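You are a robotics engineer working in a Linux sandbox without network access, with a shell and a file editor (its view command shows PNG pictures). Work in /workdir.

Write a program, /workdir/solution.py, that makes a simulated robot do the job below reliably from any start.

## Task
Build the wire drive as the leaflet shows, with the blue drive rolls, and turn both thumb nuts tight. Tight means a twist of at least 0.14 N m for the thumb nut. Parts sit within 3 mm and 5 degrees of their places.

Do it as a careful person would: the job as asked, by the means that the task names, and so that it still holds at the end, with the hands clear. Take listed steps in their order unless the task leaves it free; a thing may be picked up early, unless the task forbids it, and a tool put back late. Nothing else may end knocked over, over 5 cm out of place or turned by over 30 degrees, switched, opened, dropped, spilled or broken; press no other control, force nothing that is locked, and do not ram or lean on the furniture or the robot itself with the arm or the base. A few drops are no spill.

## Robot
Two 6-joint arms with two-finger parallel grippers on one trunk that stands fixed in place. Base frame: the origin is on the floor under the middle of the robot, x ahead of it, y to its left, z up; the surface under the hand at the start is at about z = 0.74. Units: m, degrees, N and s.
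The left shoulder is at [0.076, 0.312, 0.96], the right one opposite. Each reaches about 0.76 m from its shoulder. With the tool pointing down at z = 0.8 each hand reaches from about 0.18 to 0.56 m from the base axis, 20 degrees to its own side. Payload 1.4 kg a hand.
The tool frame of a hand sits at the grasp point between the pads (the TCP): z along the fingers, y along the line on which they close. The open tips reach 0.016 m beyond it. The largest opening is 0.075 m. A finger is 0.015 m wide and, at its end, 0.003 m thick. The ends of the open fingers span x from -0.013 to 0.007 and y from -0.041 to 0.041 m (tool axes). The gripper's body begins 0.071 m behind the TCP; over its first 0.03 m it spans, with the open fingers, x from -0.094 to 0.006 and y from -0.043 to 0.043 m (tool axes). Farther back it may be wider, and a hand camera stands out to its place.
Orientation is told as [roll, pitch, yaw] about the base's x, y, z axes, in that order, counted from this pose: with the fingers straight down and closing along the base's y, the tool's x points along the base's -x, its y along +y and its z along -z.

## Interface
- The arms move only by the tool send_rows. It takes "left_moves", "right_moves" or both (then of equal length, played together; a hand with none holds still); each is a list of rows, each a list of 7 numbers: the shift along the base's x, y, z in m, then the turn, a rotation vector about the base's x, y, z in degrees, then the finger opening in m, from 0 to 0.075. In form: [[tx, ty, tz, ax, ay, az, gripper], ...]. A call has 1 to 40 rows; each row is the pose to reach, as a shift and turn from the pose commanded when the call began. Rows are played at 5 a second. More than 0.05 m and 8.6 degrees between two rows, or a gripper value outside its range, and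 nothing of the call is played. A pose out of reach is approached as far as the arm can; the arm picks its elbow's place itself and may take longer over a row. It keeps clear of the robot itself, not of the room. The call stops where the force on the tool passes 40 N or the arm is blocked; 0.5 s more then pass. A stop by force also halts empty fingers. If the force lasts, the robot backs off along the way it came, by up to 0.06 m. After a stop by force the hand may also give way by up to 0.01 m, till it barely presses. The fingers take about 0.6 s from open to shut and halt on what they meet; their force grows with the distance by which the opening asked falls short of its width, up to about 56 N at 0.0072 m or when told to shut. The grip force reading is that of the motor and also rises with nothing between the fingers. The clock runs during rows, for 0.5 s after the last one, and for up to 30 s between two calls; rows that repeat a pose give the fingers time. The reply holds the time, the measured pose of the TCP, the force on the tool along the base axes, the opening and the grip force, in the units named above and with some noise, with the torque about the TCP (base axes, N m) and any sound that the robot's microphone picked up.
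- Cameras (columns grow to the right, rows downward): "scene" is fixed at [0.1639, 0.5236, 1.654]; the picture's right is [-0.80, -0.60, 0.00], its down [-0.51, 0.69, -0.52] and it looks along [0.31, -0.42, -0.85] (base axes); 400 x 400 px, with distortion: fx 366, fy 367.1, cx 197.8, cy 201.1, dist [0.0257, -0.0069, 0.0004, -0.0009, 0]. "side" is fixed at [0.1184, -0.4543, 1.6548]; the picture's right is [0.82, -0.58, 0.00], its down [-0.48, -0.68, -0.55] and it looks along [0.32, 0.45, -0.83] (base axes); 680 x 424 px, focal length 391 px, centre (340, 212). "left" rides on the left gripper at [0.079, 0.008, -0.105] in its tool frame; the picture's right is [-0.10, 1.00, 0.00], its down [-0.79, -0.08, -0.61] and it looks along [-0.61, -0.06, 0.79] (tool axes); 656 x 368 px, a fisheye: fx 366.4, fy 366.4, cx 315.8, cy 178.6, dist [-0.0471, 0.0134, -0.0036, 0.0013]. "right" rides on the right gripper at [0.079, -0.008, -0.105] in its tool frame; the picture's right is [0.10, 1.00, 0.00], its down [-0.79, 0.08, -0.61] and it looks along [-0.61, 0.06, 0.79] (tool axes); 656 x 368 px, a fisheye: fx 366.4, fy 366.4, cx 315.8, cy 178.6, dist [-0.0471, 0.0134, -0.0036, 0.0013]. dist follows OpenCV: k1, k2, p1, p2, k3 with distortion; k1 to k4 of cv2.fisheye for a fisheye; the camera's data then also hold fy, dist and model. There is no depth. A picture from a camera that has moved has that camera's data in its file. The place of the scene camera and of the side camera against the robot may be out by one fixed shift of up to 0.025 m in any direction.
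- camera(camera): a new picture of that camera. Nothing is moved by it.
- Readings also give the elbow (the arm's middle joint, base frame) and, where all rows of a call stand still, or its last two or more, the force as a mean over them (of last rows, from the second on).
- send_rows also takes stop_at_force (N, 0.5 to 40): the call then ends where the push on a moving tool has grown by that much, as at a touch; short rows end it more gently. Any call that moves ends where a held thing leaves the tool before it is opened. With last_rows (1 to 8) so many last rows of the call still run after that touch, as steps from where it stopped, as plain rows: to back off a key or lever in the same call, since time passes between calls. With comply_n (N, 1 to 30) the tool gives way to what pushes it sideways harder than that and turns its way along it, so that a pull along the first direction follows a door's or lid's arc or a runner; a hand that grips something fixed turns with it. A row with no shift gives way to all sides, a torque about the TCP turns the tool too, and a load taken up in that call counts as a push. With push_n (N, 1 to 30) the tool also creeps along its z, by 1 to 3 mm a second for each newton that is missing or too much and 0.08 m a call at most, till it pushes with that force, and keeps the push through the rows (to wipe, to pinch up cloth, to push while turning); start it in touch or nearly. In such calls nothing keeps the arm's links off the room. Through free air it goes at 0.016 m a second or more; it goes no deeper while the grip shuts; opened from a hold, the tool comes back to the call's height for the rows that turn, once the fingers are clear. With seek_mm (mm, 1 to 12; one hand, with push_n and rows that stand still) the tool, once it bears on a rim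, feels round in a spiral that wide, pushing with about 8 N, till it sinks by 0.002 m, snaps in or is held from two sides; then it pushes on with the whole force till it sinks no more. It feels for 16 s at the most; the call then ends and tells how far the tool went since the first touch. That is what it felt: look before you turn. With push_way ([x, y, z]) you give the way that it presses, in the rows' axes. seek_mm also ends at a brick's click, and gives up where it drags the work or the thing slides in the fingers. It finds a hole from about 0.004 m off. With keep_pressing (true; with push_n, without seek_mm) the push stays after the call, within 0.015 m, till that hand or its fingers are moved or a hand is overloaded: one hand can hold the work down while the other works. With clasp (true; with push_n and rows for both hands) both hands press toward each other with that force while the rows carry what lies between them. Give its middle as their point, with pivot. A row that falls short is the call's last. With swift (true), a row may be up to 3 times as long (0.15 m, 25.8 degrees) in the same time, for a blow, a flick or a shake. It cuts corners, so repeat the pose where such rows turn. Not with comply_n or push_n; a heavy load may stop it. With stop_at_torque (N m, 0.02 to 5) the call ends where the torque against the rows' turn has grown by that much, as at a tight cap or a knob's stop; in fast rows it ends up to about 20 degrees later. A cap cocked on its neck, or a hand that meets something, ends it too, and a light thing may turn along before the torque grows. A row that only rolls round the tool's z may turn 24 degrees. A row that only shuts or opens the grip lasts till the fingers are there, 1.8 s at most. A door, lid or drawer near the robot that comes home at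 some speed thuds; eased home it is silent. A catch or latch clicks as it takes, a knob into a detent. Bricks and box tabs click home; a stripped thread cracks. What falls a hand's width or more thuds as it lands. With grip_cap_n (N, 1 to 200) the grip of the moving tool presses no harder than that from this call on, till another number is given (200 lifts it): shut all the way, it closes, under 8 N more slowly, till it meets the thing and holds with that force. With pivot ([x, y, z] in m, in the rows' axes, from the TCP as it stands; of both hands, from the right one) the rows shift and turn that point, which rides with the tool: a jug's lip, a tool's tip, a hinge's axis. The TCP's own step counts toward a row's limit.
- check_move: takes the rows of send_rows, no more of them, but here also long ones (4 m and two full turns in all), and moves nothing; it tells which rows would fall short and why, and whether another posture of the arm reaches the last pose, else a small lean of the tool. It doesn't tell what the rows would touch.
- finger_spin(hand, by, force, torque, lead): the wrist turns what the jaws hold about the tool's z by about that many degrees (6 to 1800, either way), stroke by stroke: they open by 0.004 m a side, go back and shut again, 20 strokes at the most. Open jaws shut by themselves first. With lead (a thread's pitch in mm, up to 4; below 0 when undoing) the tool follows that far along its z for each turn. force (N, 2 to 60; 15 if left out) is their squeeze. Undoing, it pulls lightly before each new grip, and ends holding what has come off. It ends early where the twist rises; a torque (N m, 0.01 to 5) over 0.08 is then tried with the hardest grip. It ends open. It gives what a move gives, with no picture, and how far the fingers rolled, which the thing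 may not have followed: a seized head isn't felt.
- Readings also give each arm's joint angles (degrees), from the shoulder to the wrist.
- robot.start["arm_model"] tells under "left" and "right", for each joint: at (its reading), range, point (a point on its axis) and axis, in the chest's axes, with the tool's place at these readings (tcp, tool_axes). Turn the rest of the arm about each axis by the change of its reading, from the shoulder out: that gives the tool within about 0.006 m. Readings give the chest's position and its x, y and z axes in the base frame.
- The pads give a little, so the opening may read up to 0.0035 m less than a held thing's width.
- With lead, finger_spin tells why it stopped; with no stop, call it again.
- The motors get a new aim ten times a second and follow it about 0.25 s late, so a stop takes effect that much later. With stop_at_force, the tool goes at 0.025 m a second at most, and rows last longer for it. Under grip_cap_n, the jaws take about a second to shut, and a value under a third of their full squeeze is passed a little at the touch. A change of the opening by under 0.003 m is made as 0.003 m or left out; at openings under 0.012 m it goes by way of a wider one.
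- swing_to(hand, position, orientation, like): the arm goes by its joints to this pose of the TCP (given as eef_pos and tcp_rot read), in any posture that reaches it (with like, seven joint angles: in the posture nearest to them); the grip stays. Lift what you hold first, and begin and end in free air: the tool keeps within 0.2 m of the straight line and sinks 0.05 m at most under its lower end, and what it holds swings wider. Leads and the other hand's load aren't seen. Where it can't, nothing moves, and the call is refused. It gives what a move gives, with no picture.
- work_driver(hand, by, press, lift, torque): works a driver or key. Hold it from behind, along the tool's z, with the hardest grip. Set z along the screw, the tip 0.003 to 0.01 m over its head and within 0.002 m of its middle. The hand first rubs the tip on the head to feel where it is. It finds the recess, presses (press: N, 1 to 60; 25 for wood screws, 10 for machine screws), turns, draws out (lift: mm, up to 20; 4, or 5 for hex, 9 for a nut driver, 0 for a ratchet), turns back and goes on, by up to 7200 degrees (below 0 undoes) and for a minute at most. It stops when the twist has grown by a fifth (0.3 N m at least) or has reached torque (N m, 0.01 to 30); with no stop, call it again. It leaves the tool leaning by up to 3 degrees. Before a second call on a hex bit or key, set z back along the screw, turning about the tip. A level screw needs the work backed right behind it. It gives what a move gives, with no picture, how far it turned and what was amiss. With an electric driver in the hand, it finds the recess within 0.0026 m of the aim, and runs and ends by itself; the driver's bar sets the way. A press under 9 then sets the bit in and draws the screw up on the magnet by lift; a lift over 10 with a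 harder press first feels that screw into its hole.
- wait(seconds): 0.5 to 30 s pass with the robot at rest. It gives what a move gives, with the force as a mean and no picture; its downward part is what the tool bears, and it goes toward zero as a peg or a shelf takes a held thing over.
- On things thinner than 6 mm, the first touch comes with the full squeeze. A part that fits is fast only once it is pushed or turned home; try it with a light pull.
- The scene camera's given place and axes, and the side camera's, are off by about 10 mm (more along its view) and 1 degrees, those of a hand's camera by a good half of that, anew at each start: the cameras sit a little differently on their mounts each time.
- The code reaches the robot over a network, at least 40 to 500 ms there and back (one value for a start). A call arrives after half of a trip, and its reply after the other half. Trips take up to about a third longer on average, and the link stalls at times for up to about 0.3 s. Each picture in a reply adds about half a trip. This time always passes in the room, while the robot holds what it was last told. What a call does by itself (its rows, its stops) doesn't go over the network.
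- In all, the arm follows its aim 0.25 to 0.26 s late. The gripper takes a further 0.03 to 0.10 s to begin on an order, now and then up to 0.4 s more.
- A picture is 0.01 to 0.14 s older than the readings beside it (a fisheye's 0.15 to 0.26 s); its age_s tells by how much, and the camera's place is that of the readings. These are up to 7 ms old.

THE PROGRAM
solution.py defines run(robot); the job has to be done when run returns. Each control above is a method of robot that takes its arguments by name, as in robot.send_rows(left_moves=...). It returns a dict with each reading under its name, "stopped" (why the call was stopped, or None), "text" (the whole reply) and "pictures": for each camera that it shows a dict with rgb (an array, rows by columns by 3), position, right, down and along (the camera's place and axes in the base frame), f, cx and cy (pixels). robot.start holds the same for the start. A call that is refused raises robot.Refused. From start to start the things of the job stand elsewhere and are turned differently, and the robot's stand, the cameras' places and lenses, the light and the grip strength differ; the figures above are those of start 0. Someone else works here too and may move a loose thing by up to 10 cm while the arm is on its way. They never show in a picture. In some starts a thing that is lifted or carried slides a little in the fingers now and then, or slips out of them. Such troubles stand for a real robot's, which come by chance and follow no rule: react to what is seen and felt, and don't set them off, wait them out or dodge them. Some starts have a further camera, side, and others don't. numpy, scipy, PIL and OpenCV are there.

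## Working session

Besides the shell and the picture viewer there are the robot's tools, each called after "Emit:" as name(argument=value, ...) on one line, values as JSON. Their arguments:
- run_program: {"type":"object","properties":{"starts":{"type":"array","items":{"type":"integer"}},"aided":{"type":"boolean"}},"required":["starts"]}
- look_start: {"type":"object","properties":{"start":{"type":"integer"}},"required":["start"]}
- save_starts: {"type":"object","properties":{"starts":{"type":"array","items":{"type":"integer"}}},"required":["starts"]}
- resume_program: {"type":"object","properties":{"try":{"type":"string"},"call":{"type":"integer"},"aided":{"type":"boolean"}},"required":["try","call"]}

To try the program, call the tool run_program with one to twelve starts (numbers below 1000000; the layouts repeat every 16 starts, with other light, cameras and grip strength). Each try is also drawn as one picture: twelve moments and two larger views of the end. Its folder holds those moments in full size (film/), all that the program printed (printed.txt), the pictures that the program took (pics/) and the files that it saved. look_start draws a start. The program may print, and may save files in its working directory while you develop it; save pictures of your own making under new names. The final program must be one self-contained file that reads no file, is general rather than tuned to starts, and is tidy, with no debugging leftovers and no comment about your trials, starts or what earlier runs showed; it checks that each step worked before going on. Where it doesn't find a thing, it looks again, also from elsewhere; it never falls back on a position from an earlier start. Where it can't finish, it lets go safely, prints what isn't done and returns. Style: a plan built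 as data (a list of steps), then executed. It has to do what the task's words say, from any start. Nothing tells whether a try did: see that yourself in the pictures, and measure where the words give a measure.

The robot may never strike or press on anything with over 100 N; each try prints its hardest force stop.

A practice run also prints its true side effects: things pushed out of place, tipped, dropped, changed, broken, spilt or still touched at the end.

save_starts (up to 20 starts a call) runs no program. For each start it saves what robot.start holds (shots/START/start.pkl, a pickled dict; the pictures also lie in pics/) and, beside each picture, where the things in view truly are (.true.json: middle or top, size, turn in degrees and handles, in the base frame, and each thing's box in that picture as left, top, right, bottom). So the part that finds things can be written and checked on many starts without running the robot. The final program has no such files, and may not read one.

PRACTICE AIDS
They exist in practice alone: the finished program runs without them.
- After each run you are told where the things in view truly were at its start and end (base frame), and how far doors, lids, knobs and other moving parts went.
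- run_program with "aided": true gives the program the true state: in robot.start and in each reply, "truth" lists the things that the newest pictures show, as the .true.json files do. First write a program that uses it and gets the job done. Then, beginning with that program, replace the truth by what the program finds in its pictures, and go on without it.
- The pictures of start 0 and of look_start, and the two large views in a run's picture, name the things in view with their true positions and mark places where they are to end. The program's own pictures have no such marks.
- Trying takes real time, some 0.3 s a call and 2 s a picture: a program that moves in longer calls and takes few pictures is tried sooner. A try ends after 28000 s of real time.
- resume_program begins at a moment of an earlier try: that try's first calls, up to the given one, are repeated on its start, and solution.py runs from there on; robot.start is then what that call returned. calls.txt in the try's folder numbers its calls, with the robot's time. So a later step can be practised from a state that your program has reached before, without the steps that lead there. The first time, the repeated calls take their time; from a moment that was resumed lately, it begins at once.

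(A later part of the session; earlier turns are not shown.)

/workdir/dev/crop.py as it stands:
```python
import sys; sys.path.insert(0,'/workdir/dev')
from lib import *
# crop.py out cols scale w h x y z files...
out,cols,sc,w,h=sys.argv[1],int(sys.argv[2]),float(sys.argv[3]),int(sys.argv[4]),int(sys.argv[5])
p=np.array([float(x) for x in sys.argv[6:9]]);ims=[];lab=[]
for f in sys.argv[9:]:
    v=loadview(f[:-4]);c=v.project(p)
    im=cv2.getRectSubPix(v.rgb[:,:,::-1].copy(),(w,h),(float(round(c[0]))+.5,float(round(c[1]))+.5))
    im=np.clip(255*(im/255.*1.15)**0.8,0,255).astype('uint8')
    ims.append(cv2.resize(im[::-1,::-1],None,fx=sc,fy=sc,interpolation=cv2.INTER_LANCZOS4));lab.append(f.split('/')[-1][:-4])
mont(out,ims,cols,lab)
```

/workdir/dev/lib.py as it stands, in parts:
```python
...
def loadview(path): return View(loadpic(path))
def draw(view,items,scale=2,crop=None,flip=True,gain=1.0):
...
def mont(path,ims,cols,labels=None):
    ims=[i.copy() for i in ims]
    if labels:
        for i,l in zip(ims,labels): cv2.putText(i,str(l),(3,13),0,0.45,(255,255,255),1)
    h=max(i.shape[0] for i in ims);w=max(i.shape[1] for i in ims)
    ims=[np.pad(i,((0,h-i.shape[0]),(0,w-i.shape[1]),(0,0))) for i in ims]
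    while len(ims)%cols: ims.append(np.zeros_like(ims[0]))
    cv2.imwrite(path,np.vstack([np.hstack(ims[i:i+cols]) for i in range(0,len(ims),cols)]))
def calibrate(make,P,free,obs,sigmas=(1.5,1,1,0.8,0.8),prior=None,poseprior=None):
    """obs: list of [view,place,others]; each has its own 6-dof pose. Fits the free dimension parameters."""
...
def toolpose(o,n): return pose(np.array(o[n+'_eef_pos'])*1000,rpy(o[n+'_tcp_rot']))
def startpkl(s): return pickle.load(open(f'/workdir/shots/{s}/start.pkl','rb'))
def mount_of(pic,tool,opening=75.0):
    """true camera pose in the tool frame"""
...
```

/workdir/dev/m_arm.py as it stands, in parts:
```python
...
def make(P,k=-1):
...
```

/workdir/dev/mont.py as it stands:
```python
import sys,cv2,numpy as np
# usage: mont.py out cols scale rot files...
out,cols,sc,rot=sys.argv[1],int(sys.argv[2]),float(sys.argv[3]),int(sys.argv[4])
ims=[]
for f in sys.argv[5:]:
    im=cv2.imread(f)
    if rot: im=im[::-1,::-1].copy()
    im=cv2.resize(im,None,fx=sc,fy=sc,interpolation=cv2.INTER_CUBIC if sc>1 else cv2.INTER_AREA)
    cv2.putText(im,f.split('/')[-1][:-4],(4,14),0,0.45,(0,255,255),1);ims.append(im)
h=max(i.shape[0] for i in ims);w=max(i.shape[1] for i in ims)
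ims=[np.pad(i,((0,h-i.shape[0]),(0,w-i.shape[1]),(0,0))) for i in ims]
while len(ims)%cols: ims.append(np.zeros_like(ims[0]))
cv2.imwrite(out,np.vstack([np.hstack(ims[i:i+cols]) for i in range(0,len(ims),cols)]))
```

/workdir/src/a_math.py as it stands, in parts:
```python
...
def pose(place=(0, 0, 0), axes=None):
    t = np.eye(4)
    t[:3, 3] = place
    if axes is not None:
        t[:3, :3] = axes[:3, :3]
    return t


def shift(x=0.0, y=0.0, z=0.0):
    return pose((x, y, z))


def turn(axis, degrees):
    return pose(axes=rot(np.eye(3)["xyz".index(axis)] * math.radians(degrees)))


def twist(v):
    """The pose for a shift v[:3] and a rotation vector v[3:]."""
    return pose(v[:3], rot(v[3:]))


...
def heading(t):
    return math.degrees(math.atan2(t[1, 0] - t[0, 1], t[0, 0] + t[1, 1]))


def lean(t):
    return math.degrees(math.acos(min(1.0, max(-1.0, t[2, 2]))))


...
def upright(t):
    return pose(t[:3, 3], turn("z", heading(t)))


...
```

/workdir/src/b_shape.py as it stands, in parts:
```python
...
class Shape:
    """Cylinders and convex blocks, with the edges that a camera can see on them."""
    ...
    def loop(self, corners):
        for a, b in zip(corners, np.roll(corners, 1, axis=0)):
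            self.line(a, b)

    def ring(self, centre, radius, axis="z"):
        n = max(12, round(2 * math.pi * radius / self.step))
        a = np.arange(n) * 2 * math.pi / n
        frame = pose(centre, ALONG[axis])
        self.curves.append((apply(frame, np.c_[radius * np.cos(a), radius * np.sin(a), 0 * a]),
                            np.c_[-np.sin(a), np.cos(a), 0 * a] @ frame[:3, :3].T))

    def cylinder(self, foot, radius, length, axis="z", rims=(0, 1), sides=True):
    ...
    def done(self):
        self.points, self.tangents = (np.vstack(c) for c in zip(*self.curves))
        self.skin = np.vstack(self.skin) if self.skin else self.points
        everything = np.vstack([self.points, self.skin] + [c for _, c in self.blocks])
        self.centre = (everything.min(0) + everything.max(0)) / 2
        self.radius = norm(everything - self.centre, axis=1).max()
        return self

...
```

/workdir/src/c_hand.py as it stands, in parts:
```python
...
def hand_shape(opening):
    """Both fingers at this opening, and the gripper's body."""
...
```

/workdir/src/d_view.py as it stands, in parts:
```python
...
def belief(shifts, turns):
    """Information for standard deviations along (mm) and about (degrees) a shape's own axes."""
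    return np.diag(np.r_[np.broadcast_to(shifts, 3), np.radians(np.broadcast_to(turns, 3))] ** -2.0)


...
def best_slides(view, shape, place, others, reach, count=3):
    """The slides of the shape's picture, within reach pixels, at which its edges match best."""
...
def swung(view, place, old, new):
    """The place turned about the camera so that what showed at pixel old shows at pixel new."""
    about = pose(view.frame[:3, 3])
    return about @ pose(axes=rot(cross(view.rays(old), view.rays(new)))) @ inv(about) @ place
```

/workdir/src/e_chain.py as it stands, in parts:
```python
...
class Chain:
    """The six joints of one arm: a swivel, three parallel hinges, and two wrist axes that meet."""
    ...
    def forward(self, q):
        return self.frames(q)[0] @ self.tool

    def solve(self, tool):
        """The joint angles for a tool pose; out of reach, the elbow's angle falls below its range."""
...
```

```bash
cd /workdir && P=runs/005_start1/pics; python3 dev/crop.py /tmp/1.png 5 3.5 110 110 333 271 750 $P/076_left.png $P/078_left.png $P/080_left.png $P/083_left.png $P/085_left.png
python3 dev/crop.py /tmp/2.png 5 5.5 70 70 353 110 749 $P/089_left.png $P/092_left.png $P/094_left.png $P/096_left.png $P/099_left.png
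python3 dev/crop.py /tmp/3.png 5 3.5 110 110 531 -315 746 $P/128_right.png $P/130_right.png $P/133_right.png $P/135_right.png $P/139_right.png
python3 dev/crop.py /tmp/4.png 5 3.5 110 110 458 -293 747 $P/130_right.png $P/139_right.png $P/141_right.png $P/143_right.png $P/146_right.png
python3 - <<'EOF'
import cv2,numpy as np
cv2.imwrite('/workdir/v/a.png',np.vstack([cv2.imread(f'/tmp/{i}.png') for i in (1,2,3,4)]))
EOF
python3 dev/crop.py /tmp/1.png 4 3 160 130 644 -227 752 $P/118_right.png $P/120_right.png $P/122_right.png $P/125_right.png
python3 dev/crop.py /tmp/2.png 4 3 160 130 505 230 757 $P/040_left.png $P/043_left.png $P/045_left.png $P/048_left.png $P/054_left.png $P/060_left.png $P/064_left.png $P/066_left.png
python3 - <<'EOF'
import cv2,numpy as np
cv2.imwrite('/workdir/v/b.png',np.vstack([cv2.imread(f'/tmp/{i}.png') for i in (1,2)]))
EOF
```

```text
(no output)
```

View /workdir/v/a.png

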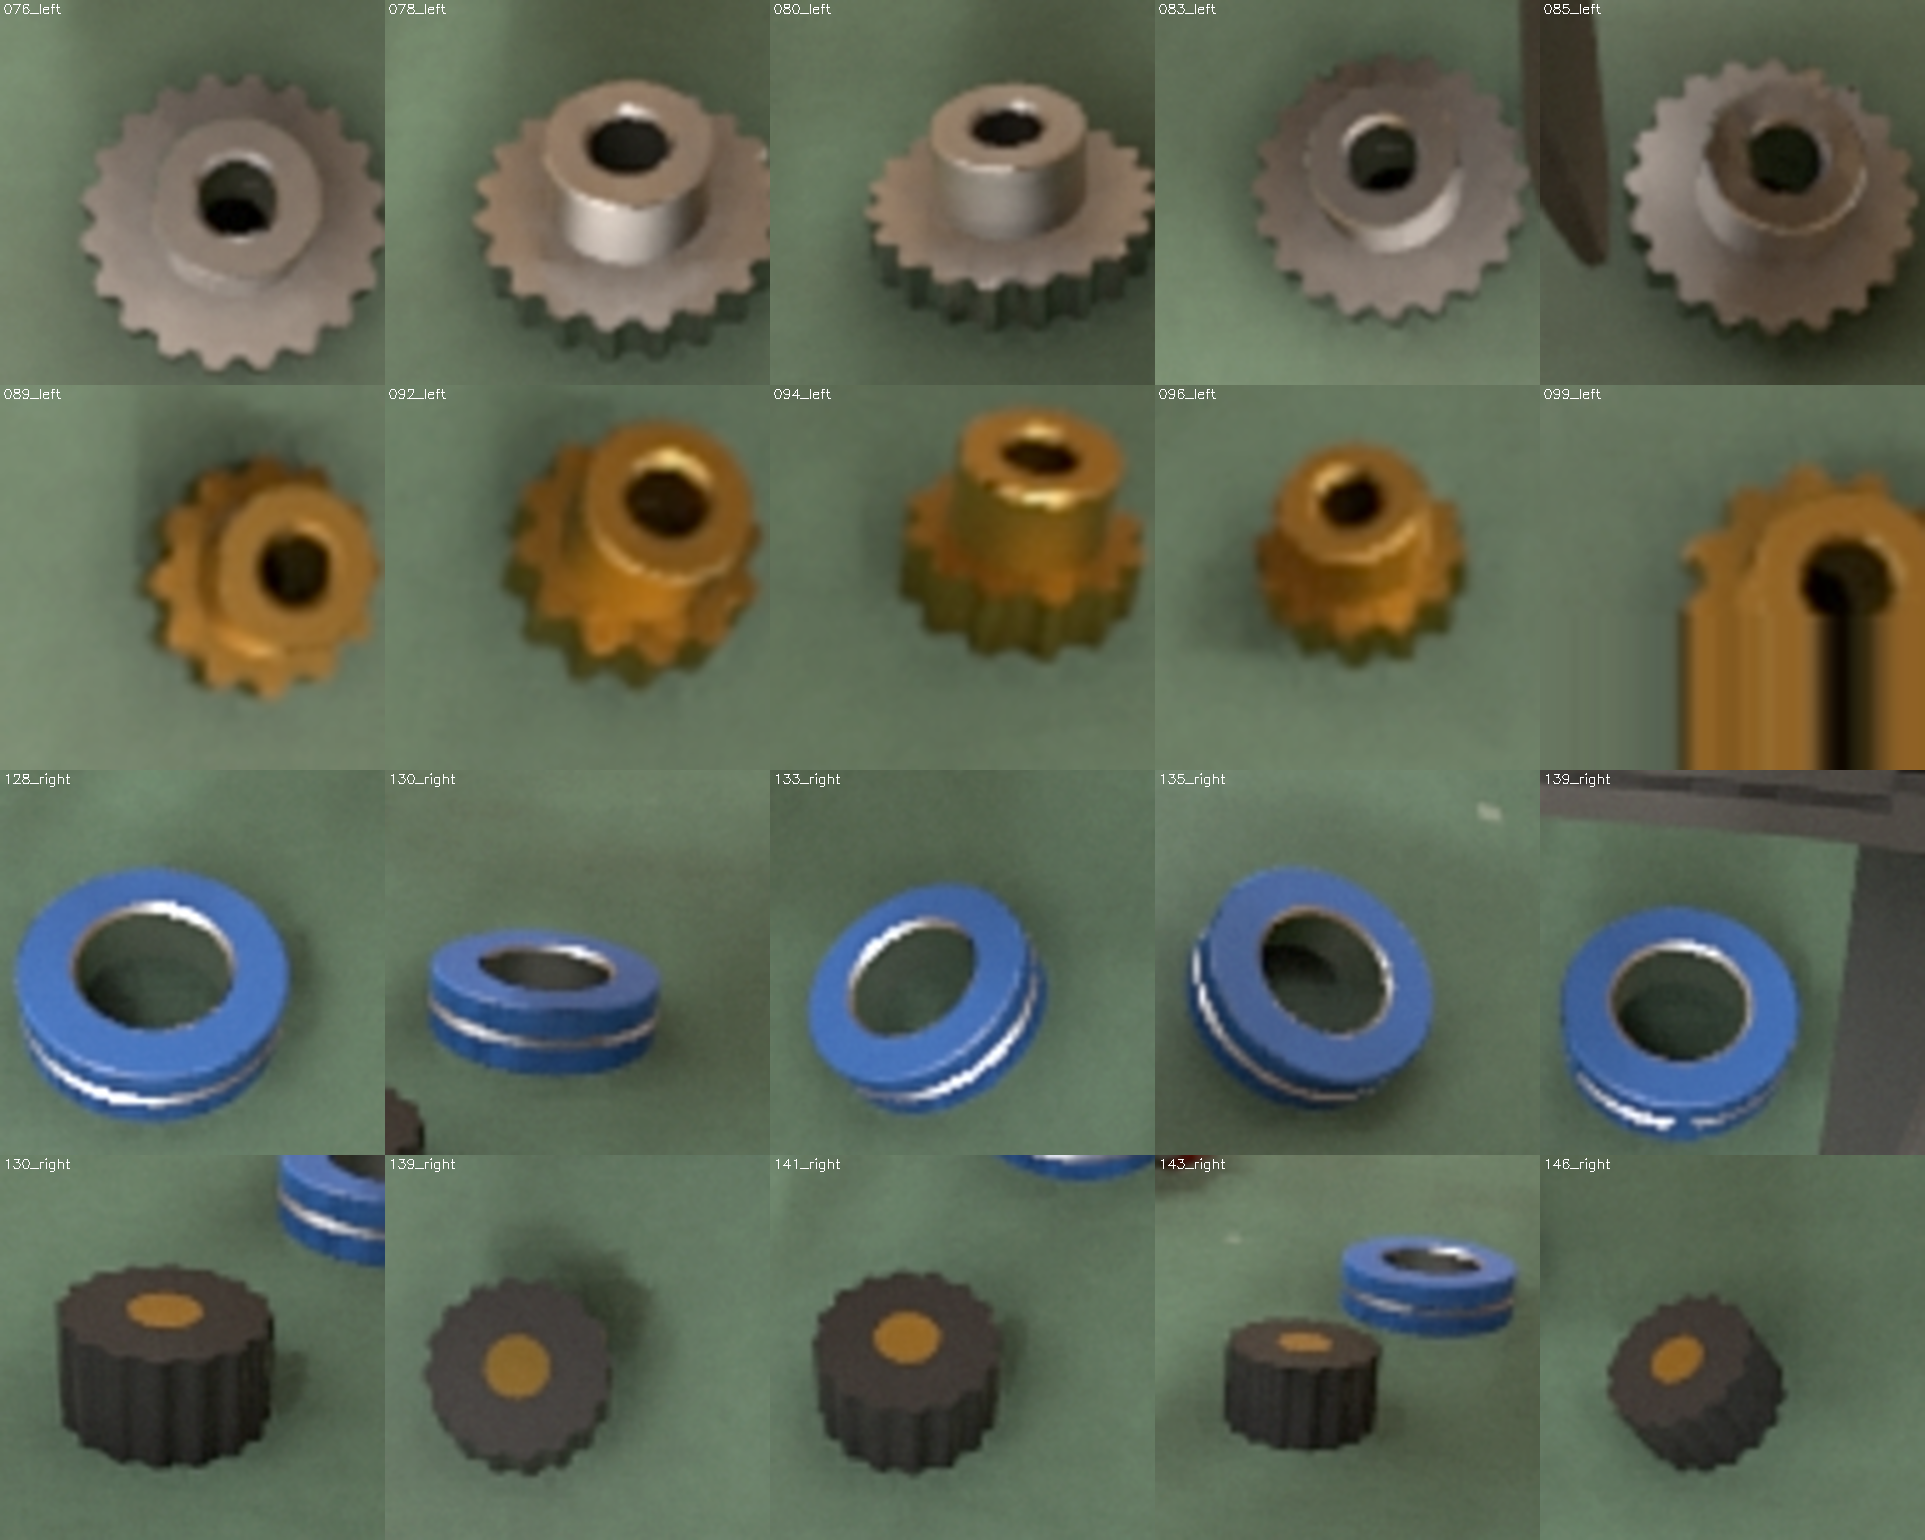

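View /workdir/v/b.png

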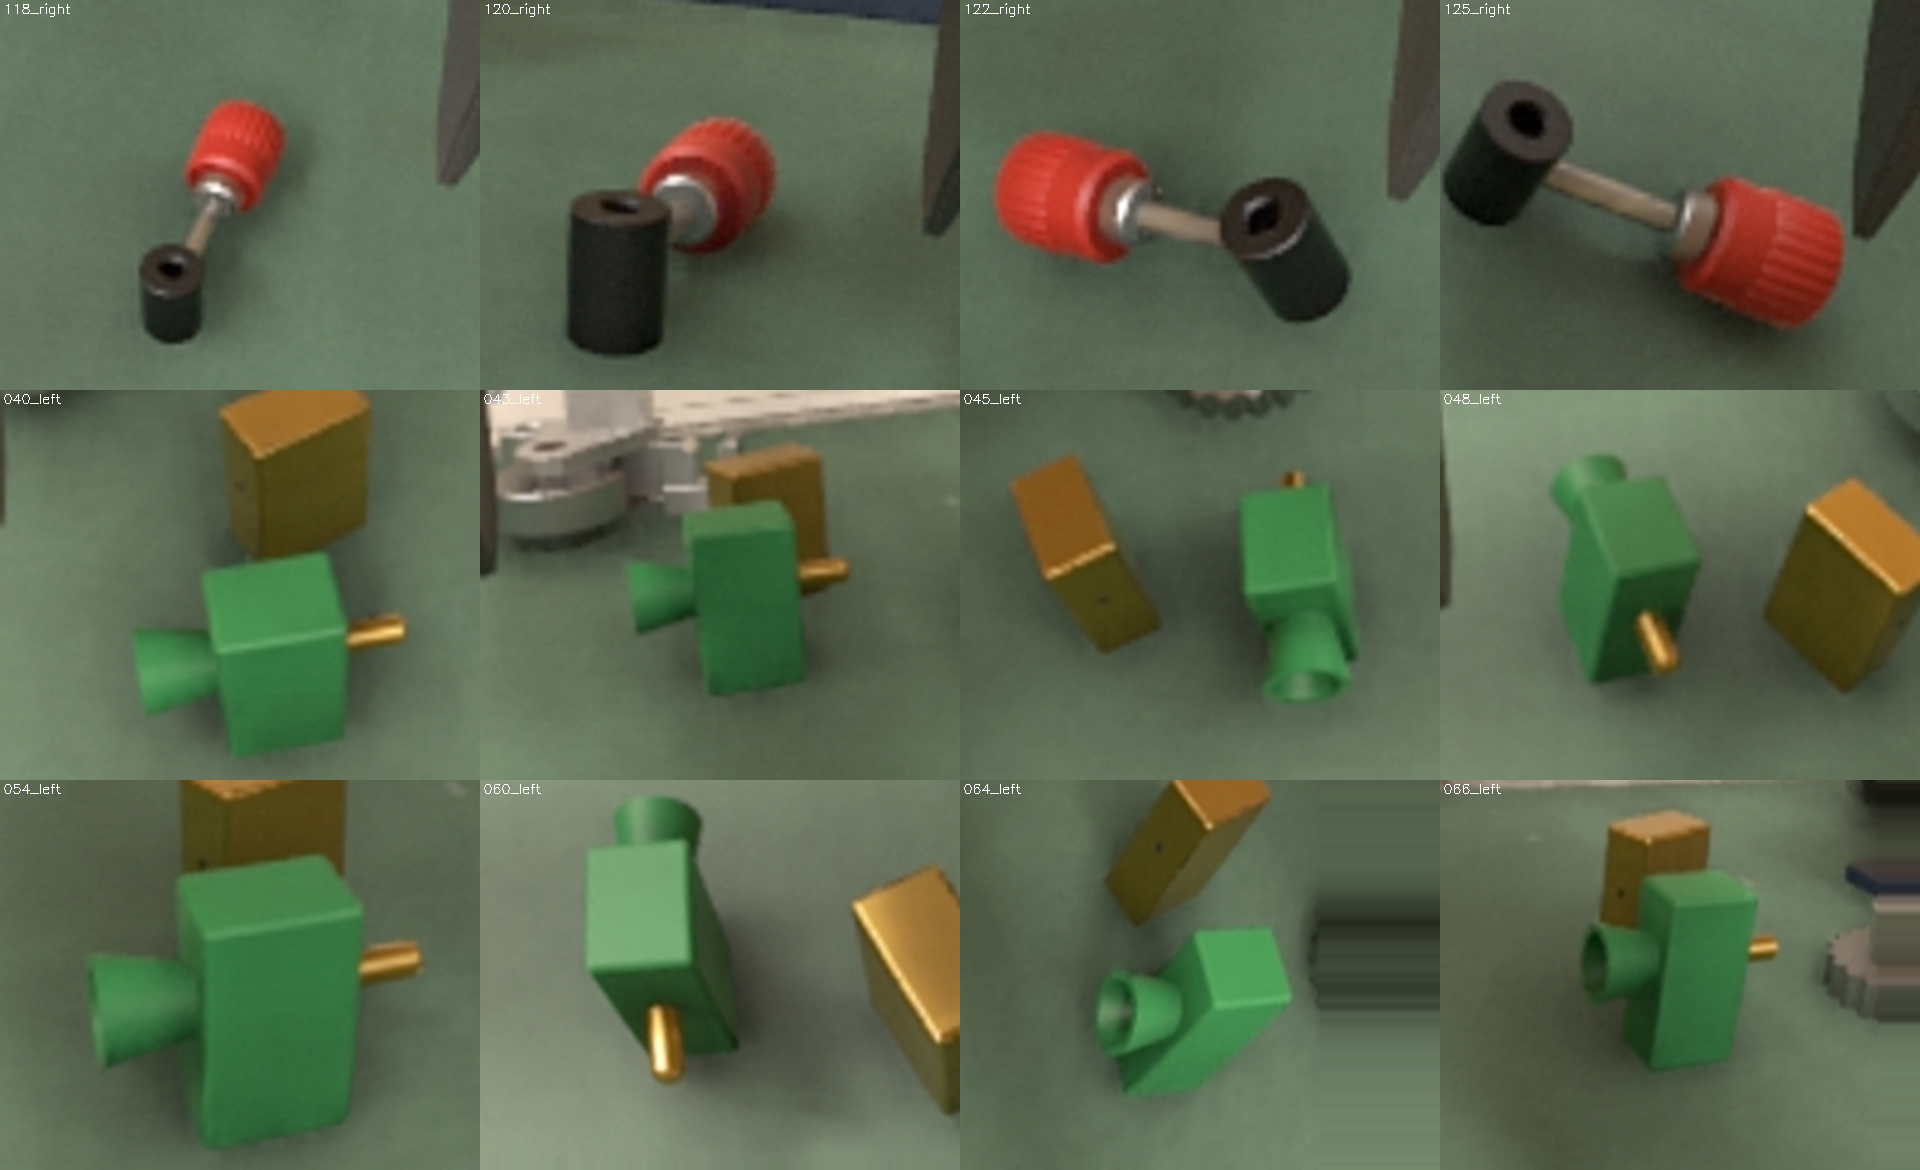

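```bash
cd /workdir && cat > dev/r5.py <<'EOF'
import sys; sys.path.insert(0,'/workdir/dev')
from lib import *
_d=startpkl(1)
_M={n:mount_of(_d['pictures'][n],toolpose(_d,n)) for n in ('left','right')}
_C={n:Chain(_d,n) for n in _M}
_O={'left':([-0.12,0.07,0.2,1.02,1.97,-1.39],[-0.65,-0.59,0.1,-0.16,-0.07,0.17]),'right':([0.96,0.05,0.27,-0.53,1.2,0.08],[-1.68,1.25,0.51,-0.01,-0.17,-0.34])}
def view5(k):
    name=glob.glob('/workdir/runs/005_start1/pics/%03d_*t.png'%k)[0][:-4];n=name.split('_')[-1]
    v=loadview(name);tool=v.given@inv(_M[n][0]);c=_C[n]
    tool=c.forward(c.solve(tool)+_O[n][0])
    v.frame=tool@twist(np.array(_O[n][1])*[1,1,1,.01745,.01745,.01745])@_M[n][1];v.covers=[(hand_shape(75.0),v.frame@inv(_M[n][1]))];v.k=k
    return v
def seek(v,S,T0,reach=25,prior=None,yaws=(0,)):
    best=None
    for y in yaws:
        T1=T0@turn('z',y)
        for sc,a,b in best_slides(v,S,T1,(),reach):
            T2=swung(v,T1,a,b)
            f=fit([v],S,T2,belief(2,(0.5,0.5,5)) if prior is None else prior,sigmas=(3,2,1.4,1,0.8))
            if best is None or f.score>best.score: best=f
    return best
EOF
cat > dev/m_parts.py <<'EOF'
from r5 import *
def star(n,tip,root,a,b):
    t=np.array([(-b,root),(-a,tip),(a,tip),(b,root)])
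    ang=(np.arange(n)[:,None]+t[:,0]).ravel()*2*np.pi/n;r=np.tile(t[:,1],n)
    return np.c_[r*np.cos(ang),r*np.sin(ang)]
def gear(P):
    g=type('o',(),P);s=Shape(0.9)
    s.cylinder((0,0,0),g.root-0.5,g.dh,rims=(),sides=False)
    o=star(g.n,g.tip,g.root,g.a,g.b);s.loop(np.c_[o,np.full(len(o),g.dh)])
    s.cylinder((0,0,g.dh),g.hr,g.h-g.dh,rims=(1,));s.ring((0,0,g.h),g.br)
    return s.done()
def roll(P):
    g=type('o',(),P);s=Shape(1.2)
    s.cylinder((0,0,0),g.r,g.h);s.ring((0,0,g.h),g.br);s.ring((0,0,g.g0),g.r);s.ring((0,0,g.g1),g.r)
    return s.done()
def nut(P):
    g=type('o',(),P);s=Shape(0.9)
    s.cylinder((0,0,0),g.r,g.h);s.ring((0,0,g.h),g.br)
    return s.done()
def mid(P):
    g=type('o',(),P);s=Shape(1.2);s.box((-g.x,g.x),(-g.y,g.y),(0,g.h));return s.done()
def inlet(P):
    g=type('o',(),P);s=Shape(1.2);s.box((-g.x,g.x),(-g.y,g.y),(0,g.h))
    s.cylinder((g.x,0,g.z),g.tr,g.te-g.x,'x',rims=(1,));s.ring((-g.fe,0,g.z),g.fr,'x');s.cylinder((-g.fe,0,g.z),g.f0,g.fe-g.x,'x',rims=(1,),sides=False)
    return s.done()
def tens(P):
    g=type('o',(),P);s=Shape(1.2)
    s.cylinder((0,0,0),g.er,g.h);s.ring((0,0,g.h),g.br)
    s.cylinder((0,g.er-1,g.z),g.rr,g.c0-g.er+1,'y',rims=());s.cylinder((0,g.c0,g.z),g.cr,g.k0-g.c0,'y')
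    s.cylinder((0,g.k0,g.z),g.kr,g.k1-g.k0,'y')
    return s.done()
J={'large':(gear,dict(n=20,tip=21,root=19,a=0.12,b=0.38,dh=8,hr=10.5,h=20,br=5.3),('n','h'),(333,271,740,-79),(76,78,80,83,85),(0,4.5,9,13.5)),
'small':(gear,dict(n=12,tip=13.5,root=11.5,a=0.12,b=0.38,dh=8,hr=8.5,h=18,br=4.2),('n','h'),(353,110,740,-75),(89,92,94,96,76,80),(0,7,15,22)),
'roll':(roll,dict(r=20,h=12,br=12,g0=4.5,g1=7.5),(),(531,-315,740,0),(128,130,133,135,139),(0,)),
'nut':(nut,dict(r=13,h=15,br=4.5),(),(458,-293,740,0),(130,139,141,143,146),(0,)),
'mid':(mid,dict(x=12,y=7,h=34),(),(529,220,740,-75),(40,45,48,60,64),(0,)),
'inlet':(inlet,dict(x=10,y=8,h=34,z=22,tr=2,te=20,fe=22,fr=7,f0=4.5),(),(490,235,740,-96),(40,43,45,48,54,60,64,66),(0,)),
'tens':(tens,dict(er=7.5,h=24,br=3.5,z=12,rr=3,c0=36,cr=7,k0=43,kr=11.5,k1=67),(),(614.5,-223,740,-98),(118,120,122,125),(0,))}
if __name__=='__main__':
    ims=[];out={}
    for name in sys.argv[1:]:
        make,P,fixed,(x,y,z,yaw),ks,yaws=J[name];S=make(P);T0=shift(x,y,z)@turn('z',yaw);obs=[]
        for k in ks:
            v=view5(k);f=seek(v,S,T0,yaws=yaws);obs.append([v,f.place,()])
        for rep in range(2):
            m=np.median([o[1][:3,3] for o in obs],axis=0)
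            for o in obs: o[3:]=[pose(m,upright(o[1]))]
            P=calibrate(make,P,[k for k in P if k not in fixed],obs,sigmas=(2,1.5,1.5,1,1,.8,.8),poseprior=belief(1.2,(.5,.5,5)))
        S=make(P)
        for o in obs: print('  ',o[1][:3,3],round(heading(o[1]),1),round(lean(o[1]),1),round(fit([o[0]],S,o[1],belief(1,1),sigmas=(.8,)).score,2))
        w={'tens':(160,128,2.4),'small':(64,64,6),'inlet':(128,128,3)}.get(name,(110,110,3.5))
        ims+=[draw(o[0],[(S,o[1])],w[2],w[:2],gain=1.3) for o in (obs*2)[:5]]
    mont('v/a.png',ims,5)
EOF
cd /workdir && python3 dev/m_parts.py large small roll nut; cp v/a.png v/b.png; python3 dev/m_parts.py mid inlet tens
```

```text
tip=20.85(0.11), root=19.11(0.12), a=0.12(0.03), b=0.40(0.03), dh=8.31(0.17), hr=10.65(0.07), br=5.07(0.09)
tip=20.87(0.11), root=19.14(0.12), a=0.12(0.03), b=0.40(0.03), dh=8.34(0.17), hr=10.67(0.07), br=5.07(0.09)
   [324.27 278.11 738.61] -69.6 0.2 0.69
   [326.37 276.53 738.53] -70.0 0.1 0.65
   [326.44 276.95 738.69] -69.9 0.1 0.7
   [327.11 277.54 738.74] -69.8 0.2 0.52
   [327.2  276.82 739.12] -69.7 0.2 0.63
tip=13.46(0.18), root=11.96(0.23), a=0.12(0.05), b=0.39(0.09), dh=8.64(0.22), hr=8.96(0.10), br=4.03(0.15)
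tip=13.45(0.18), root=11.95(0.23), a=0.12(0.05), b=0.38(0.09), dh=8.66(0.22), hr=8.96(0.10), br=4.03(0.15)
   [346.14 116.4  737.12] -59.9 0.1 0.61
   [349.99 116.32 736.62] -59.8 0.0 0.64
   [351.08 116.41 737.32] -60.0 0.1 0.59
   [349.58 116.09 736.68] -60.0 0.0 0.59
   [346.96 117.07 734.89] -58.8 0.1 0.64
   [349.87 117.1  735.4 ] -60.1 0.0 0.51
r=19.82(0.08), h=11.14(0.19), br=11.31(0.10), g0=4.48(0.22), g1=6.77(0.22)
r=19.83(0.08), h=11.13(0.19), br=11.29(0.10), g0=4.51(0.23), g1=6.77(0.22)
   [ 533.37 -311.7   734.11] 0.5 0.3 0.75
   [ 534.19 -311.94  735.28] 0.8 0.3 0.73
   [ 534.06 -311.88  734.14] 0.8 0.2 0.73
   [ 533.71 -309.63  734.91] 0.3 0.2 0.72
   [ 530.98 -308.91  733.68] 0.7 0.2 0.66
r=13.03(0.08), h=14.34(0.19), br=4.51(0.12)
r=13.05(0.08), h=14.30(0.19), br=4.51(0.12)
   [ 459.53 -291.02  736.87] 0.5 0.5 0.62
   [ 456.25 -288.54  736.93] 0.4 0.1 0.43
   [ 458.68 -288.68  736.84] 0.8 0.2 0.5
   [ 458.31 -289.59  736.17] 0.8 0.2 0.73
   [ 459.09 -289.19  736.53] 0.7 0.1 0.57
x=11.84(0.10), y=6.86(0.07), h=33.72(0.33)
x=11.82(0.10), y=6.85(0.07), h=33.50(0.33)
   [526.74 226.   734.47] -76.4 0.4 0.59
   [525.41 226.52 734.85] -72.8 0.4 0.6
   [527.31 230.07 735.12] -74.6 0.1 0.69
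   [526.53 230.9  734.87] -74.1 0.2 0.63
   [526.25 229.22 733.52] -73.7 0.1 0.68
x=9.76(0.06), y=7.70(0.07), h=33.78(0.20), z=20.79(0.23), tr=1.68(0.11), te=20.68(0.24), fe=22.06(0.12), fr=7.23(0.17), f0=4.49(0.38)
x=9.74(0.06), y=7.68(0.07), h=33.65(0.20), z=20.67(0.22), tr=1.66(0.11), te=20.65(0.25), fe=21.98(0.12), fr=7.25(0.17), f0=4.53(0.38)
   [485.85 241.75 736.07] -95.5 0.3 0.66
   [487.03 241.78 737.35] -95.1 0.2 0.53
   [485.28 242.67 736.22] -96.5 0.1 0.52
   [486.75 244.91 736.  ] -94.7 0.1 0.55
   [488.22 243.76 737.91] -95.4 0.4 0.59
   [486.57 245.65 736.54] -95.1 0.5 0.6
   [485.79 245.3  734.42] -96.1 0.2 0.67
   [488.01 245.51 736.07] -96.5 0.3 0.61
er=8.07(0.08), h=23.09(0.29), br=3.32(0.20), z=11.41(0.41), rr=2.17(0.14), c0=35.64(0.49), cr=6.28(0.17), k0=40.53(0.35), kr=11.56(0.11), k1=63.10(0.52)
er=8.11(0.08), h=23.09(0.29), br=3.37(0.20), z=11.68(0.40), rr=2.19(0.14), c0=34.47(0.43), cr=6.30(0.17), k0=40.31(0.34), kr=11.58(0.11), k1=62.82(0.51)
   [ 614.96 -217.03  737.31] -97.4 0.1 0.59
   [ 616.11 -215.36  737.41] -97.3 0.4 0.58
   [ 617.16 -216.46  737.3 ] -97.5 0.3 0.62
   [ 616.92 -216.79  739.26] -97.8 0.1 0.61
```

View /workdir/v/b.png

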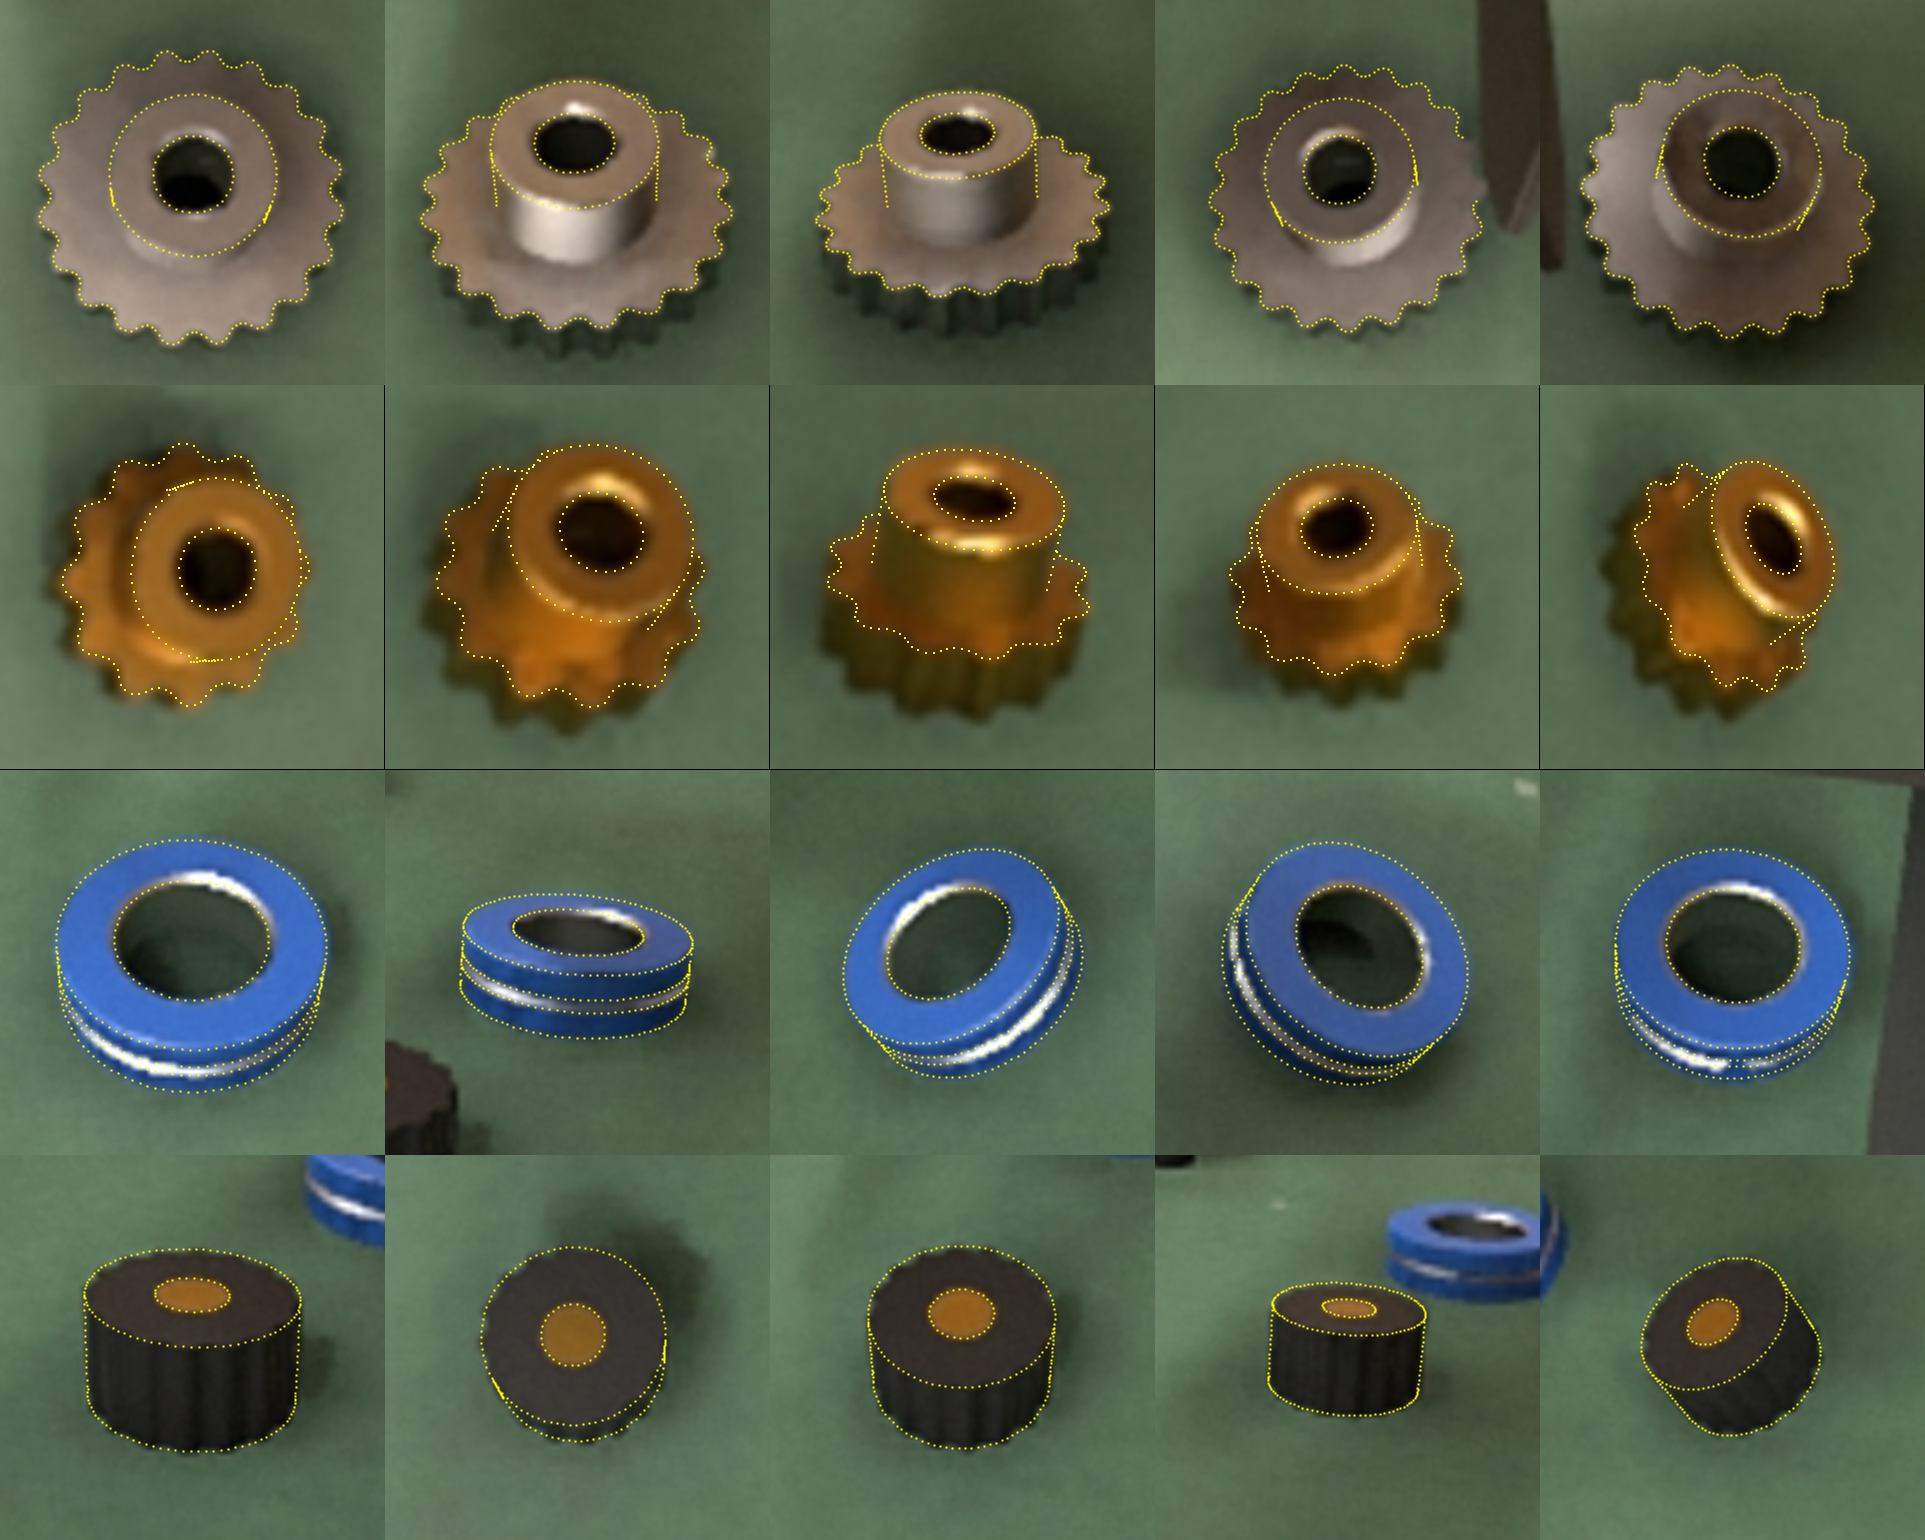

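View /workdir/v/a.png

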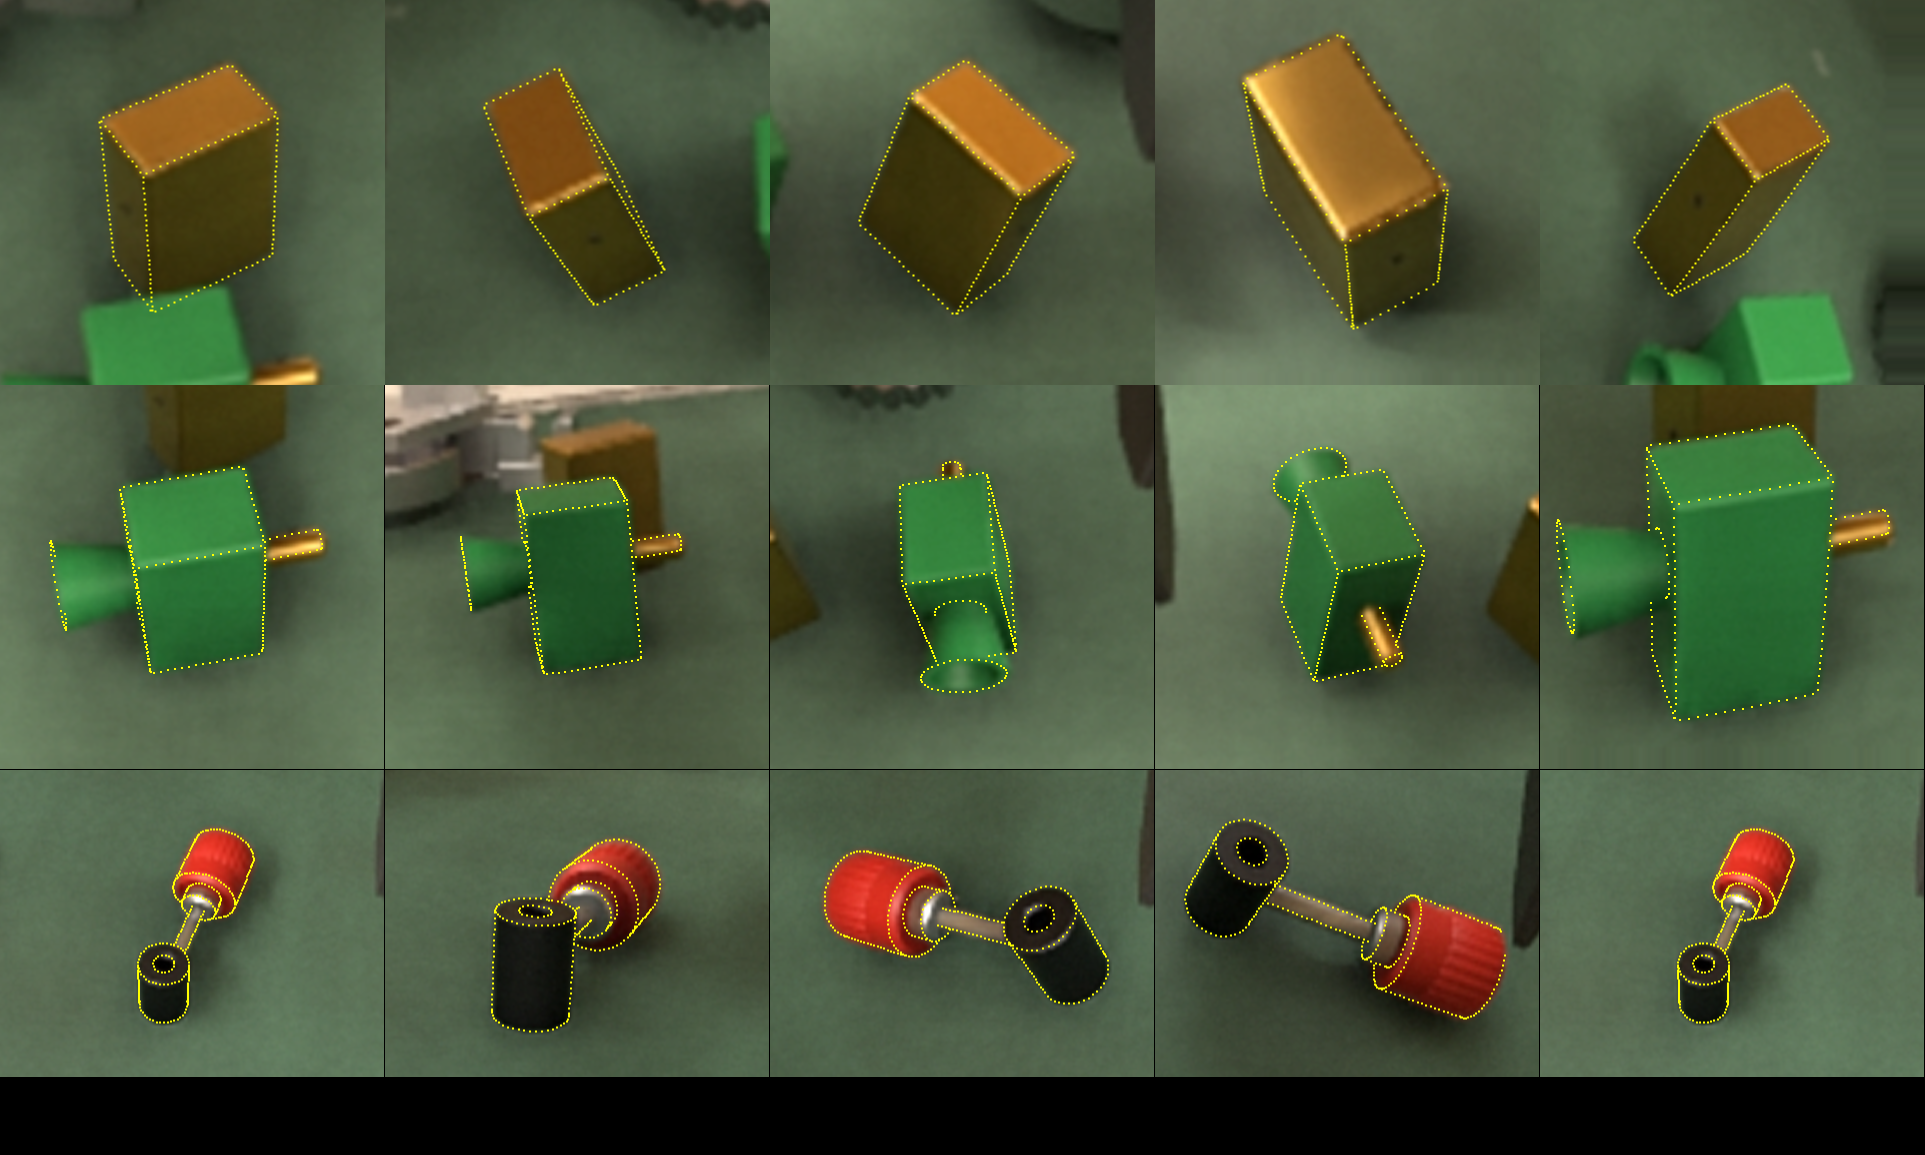

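```bash
cd /workdir && python3 dev/mont.py v/a.png 4 1.2 0 $(for s in 0 2 4 5 7 8 11 13 ; do echo shots/$s/pics/000_scene.png; done); python3 dev/mont.py v/b.png 3 0.9 1 $(for s in 0 4 8 ; do echo shots/$s/pics/000_left.png; done) $(for s in 0 4 8 ; do echo shots/$s/pics/000_right.png; done)
```

```text
(no output)
```

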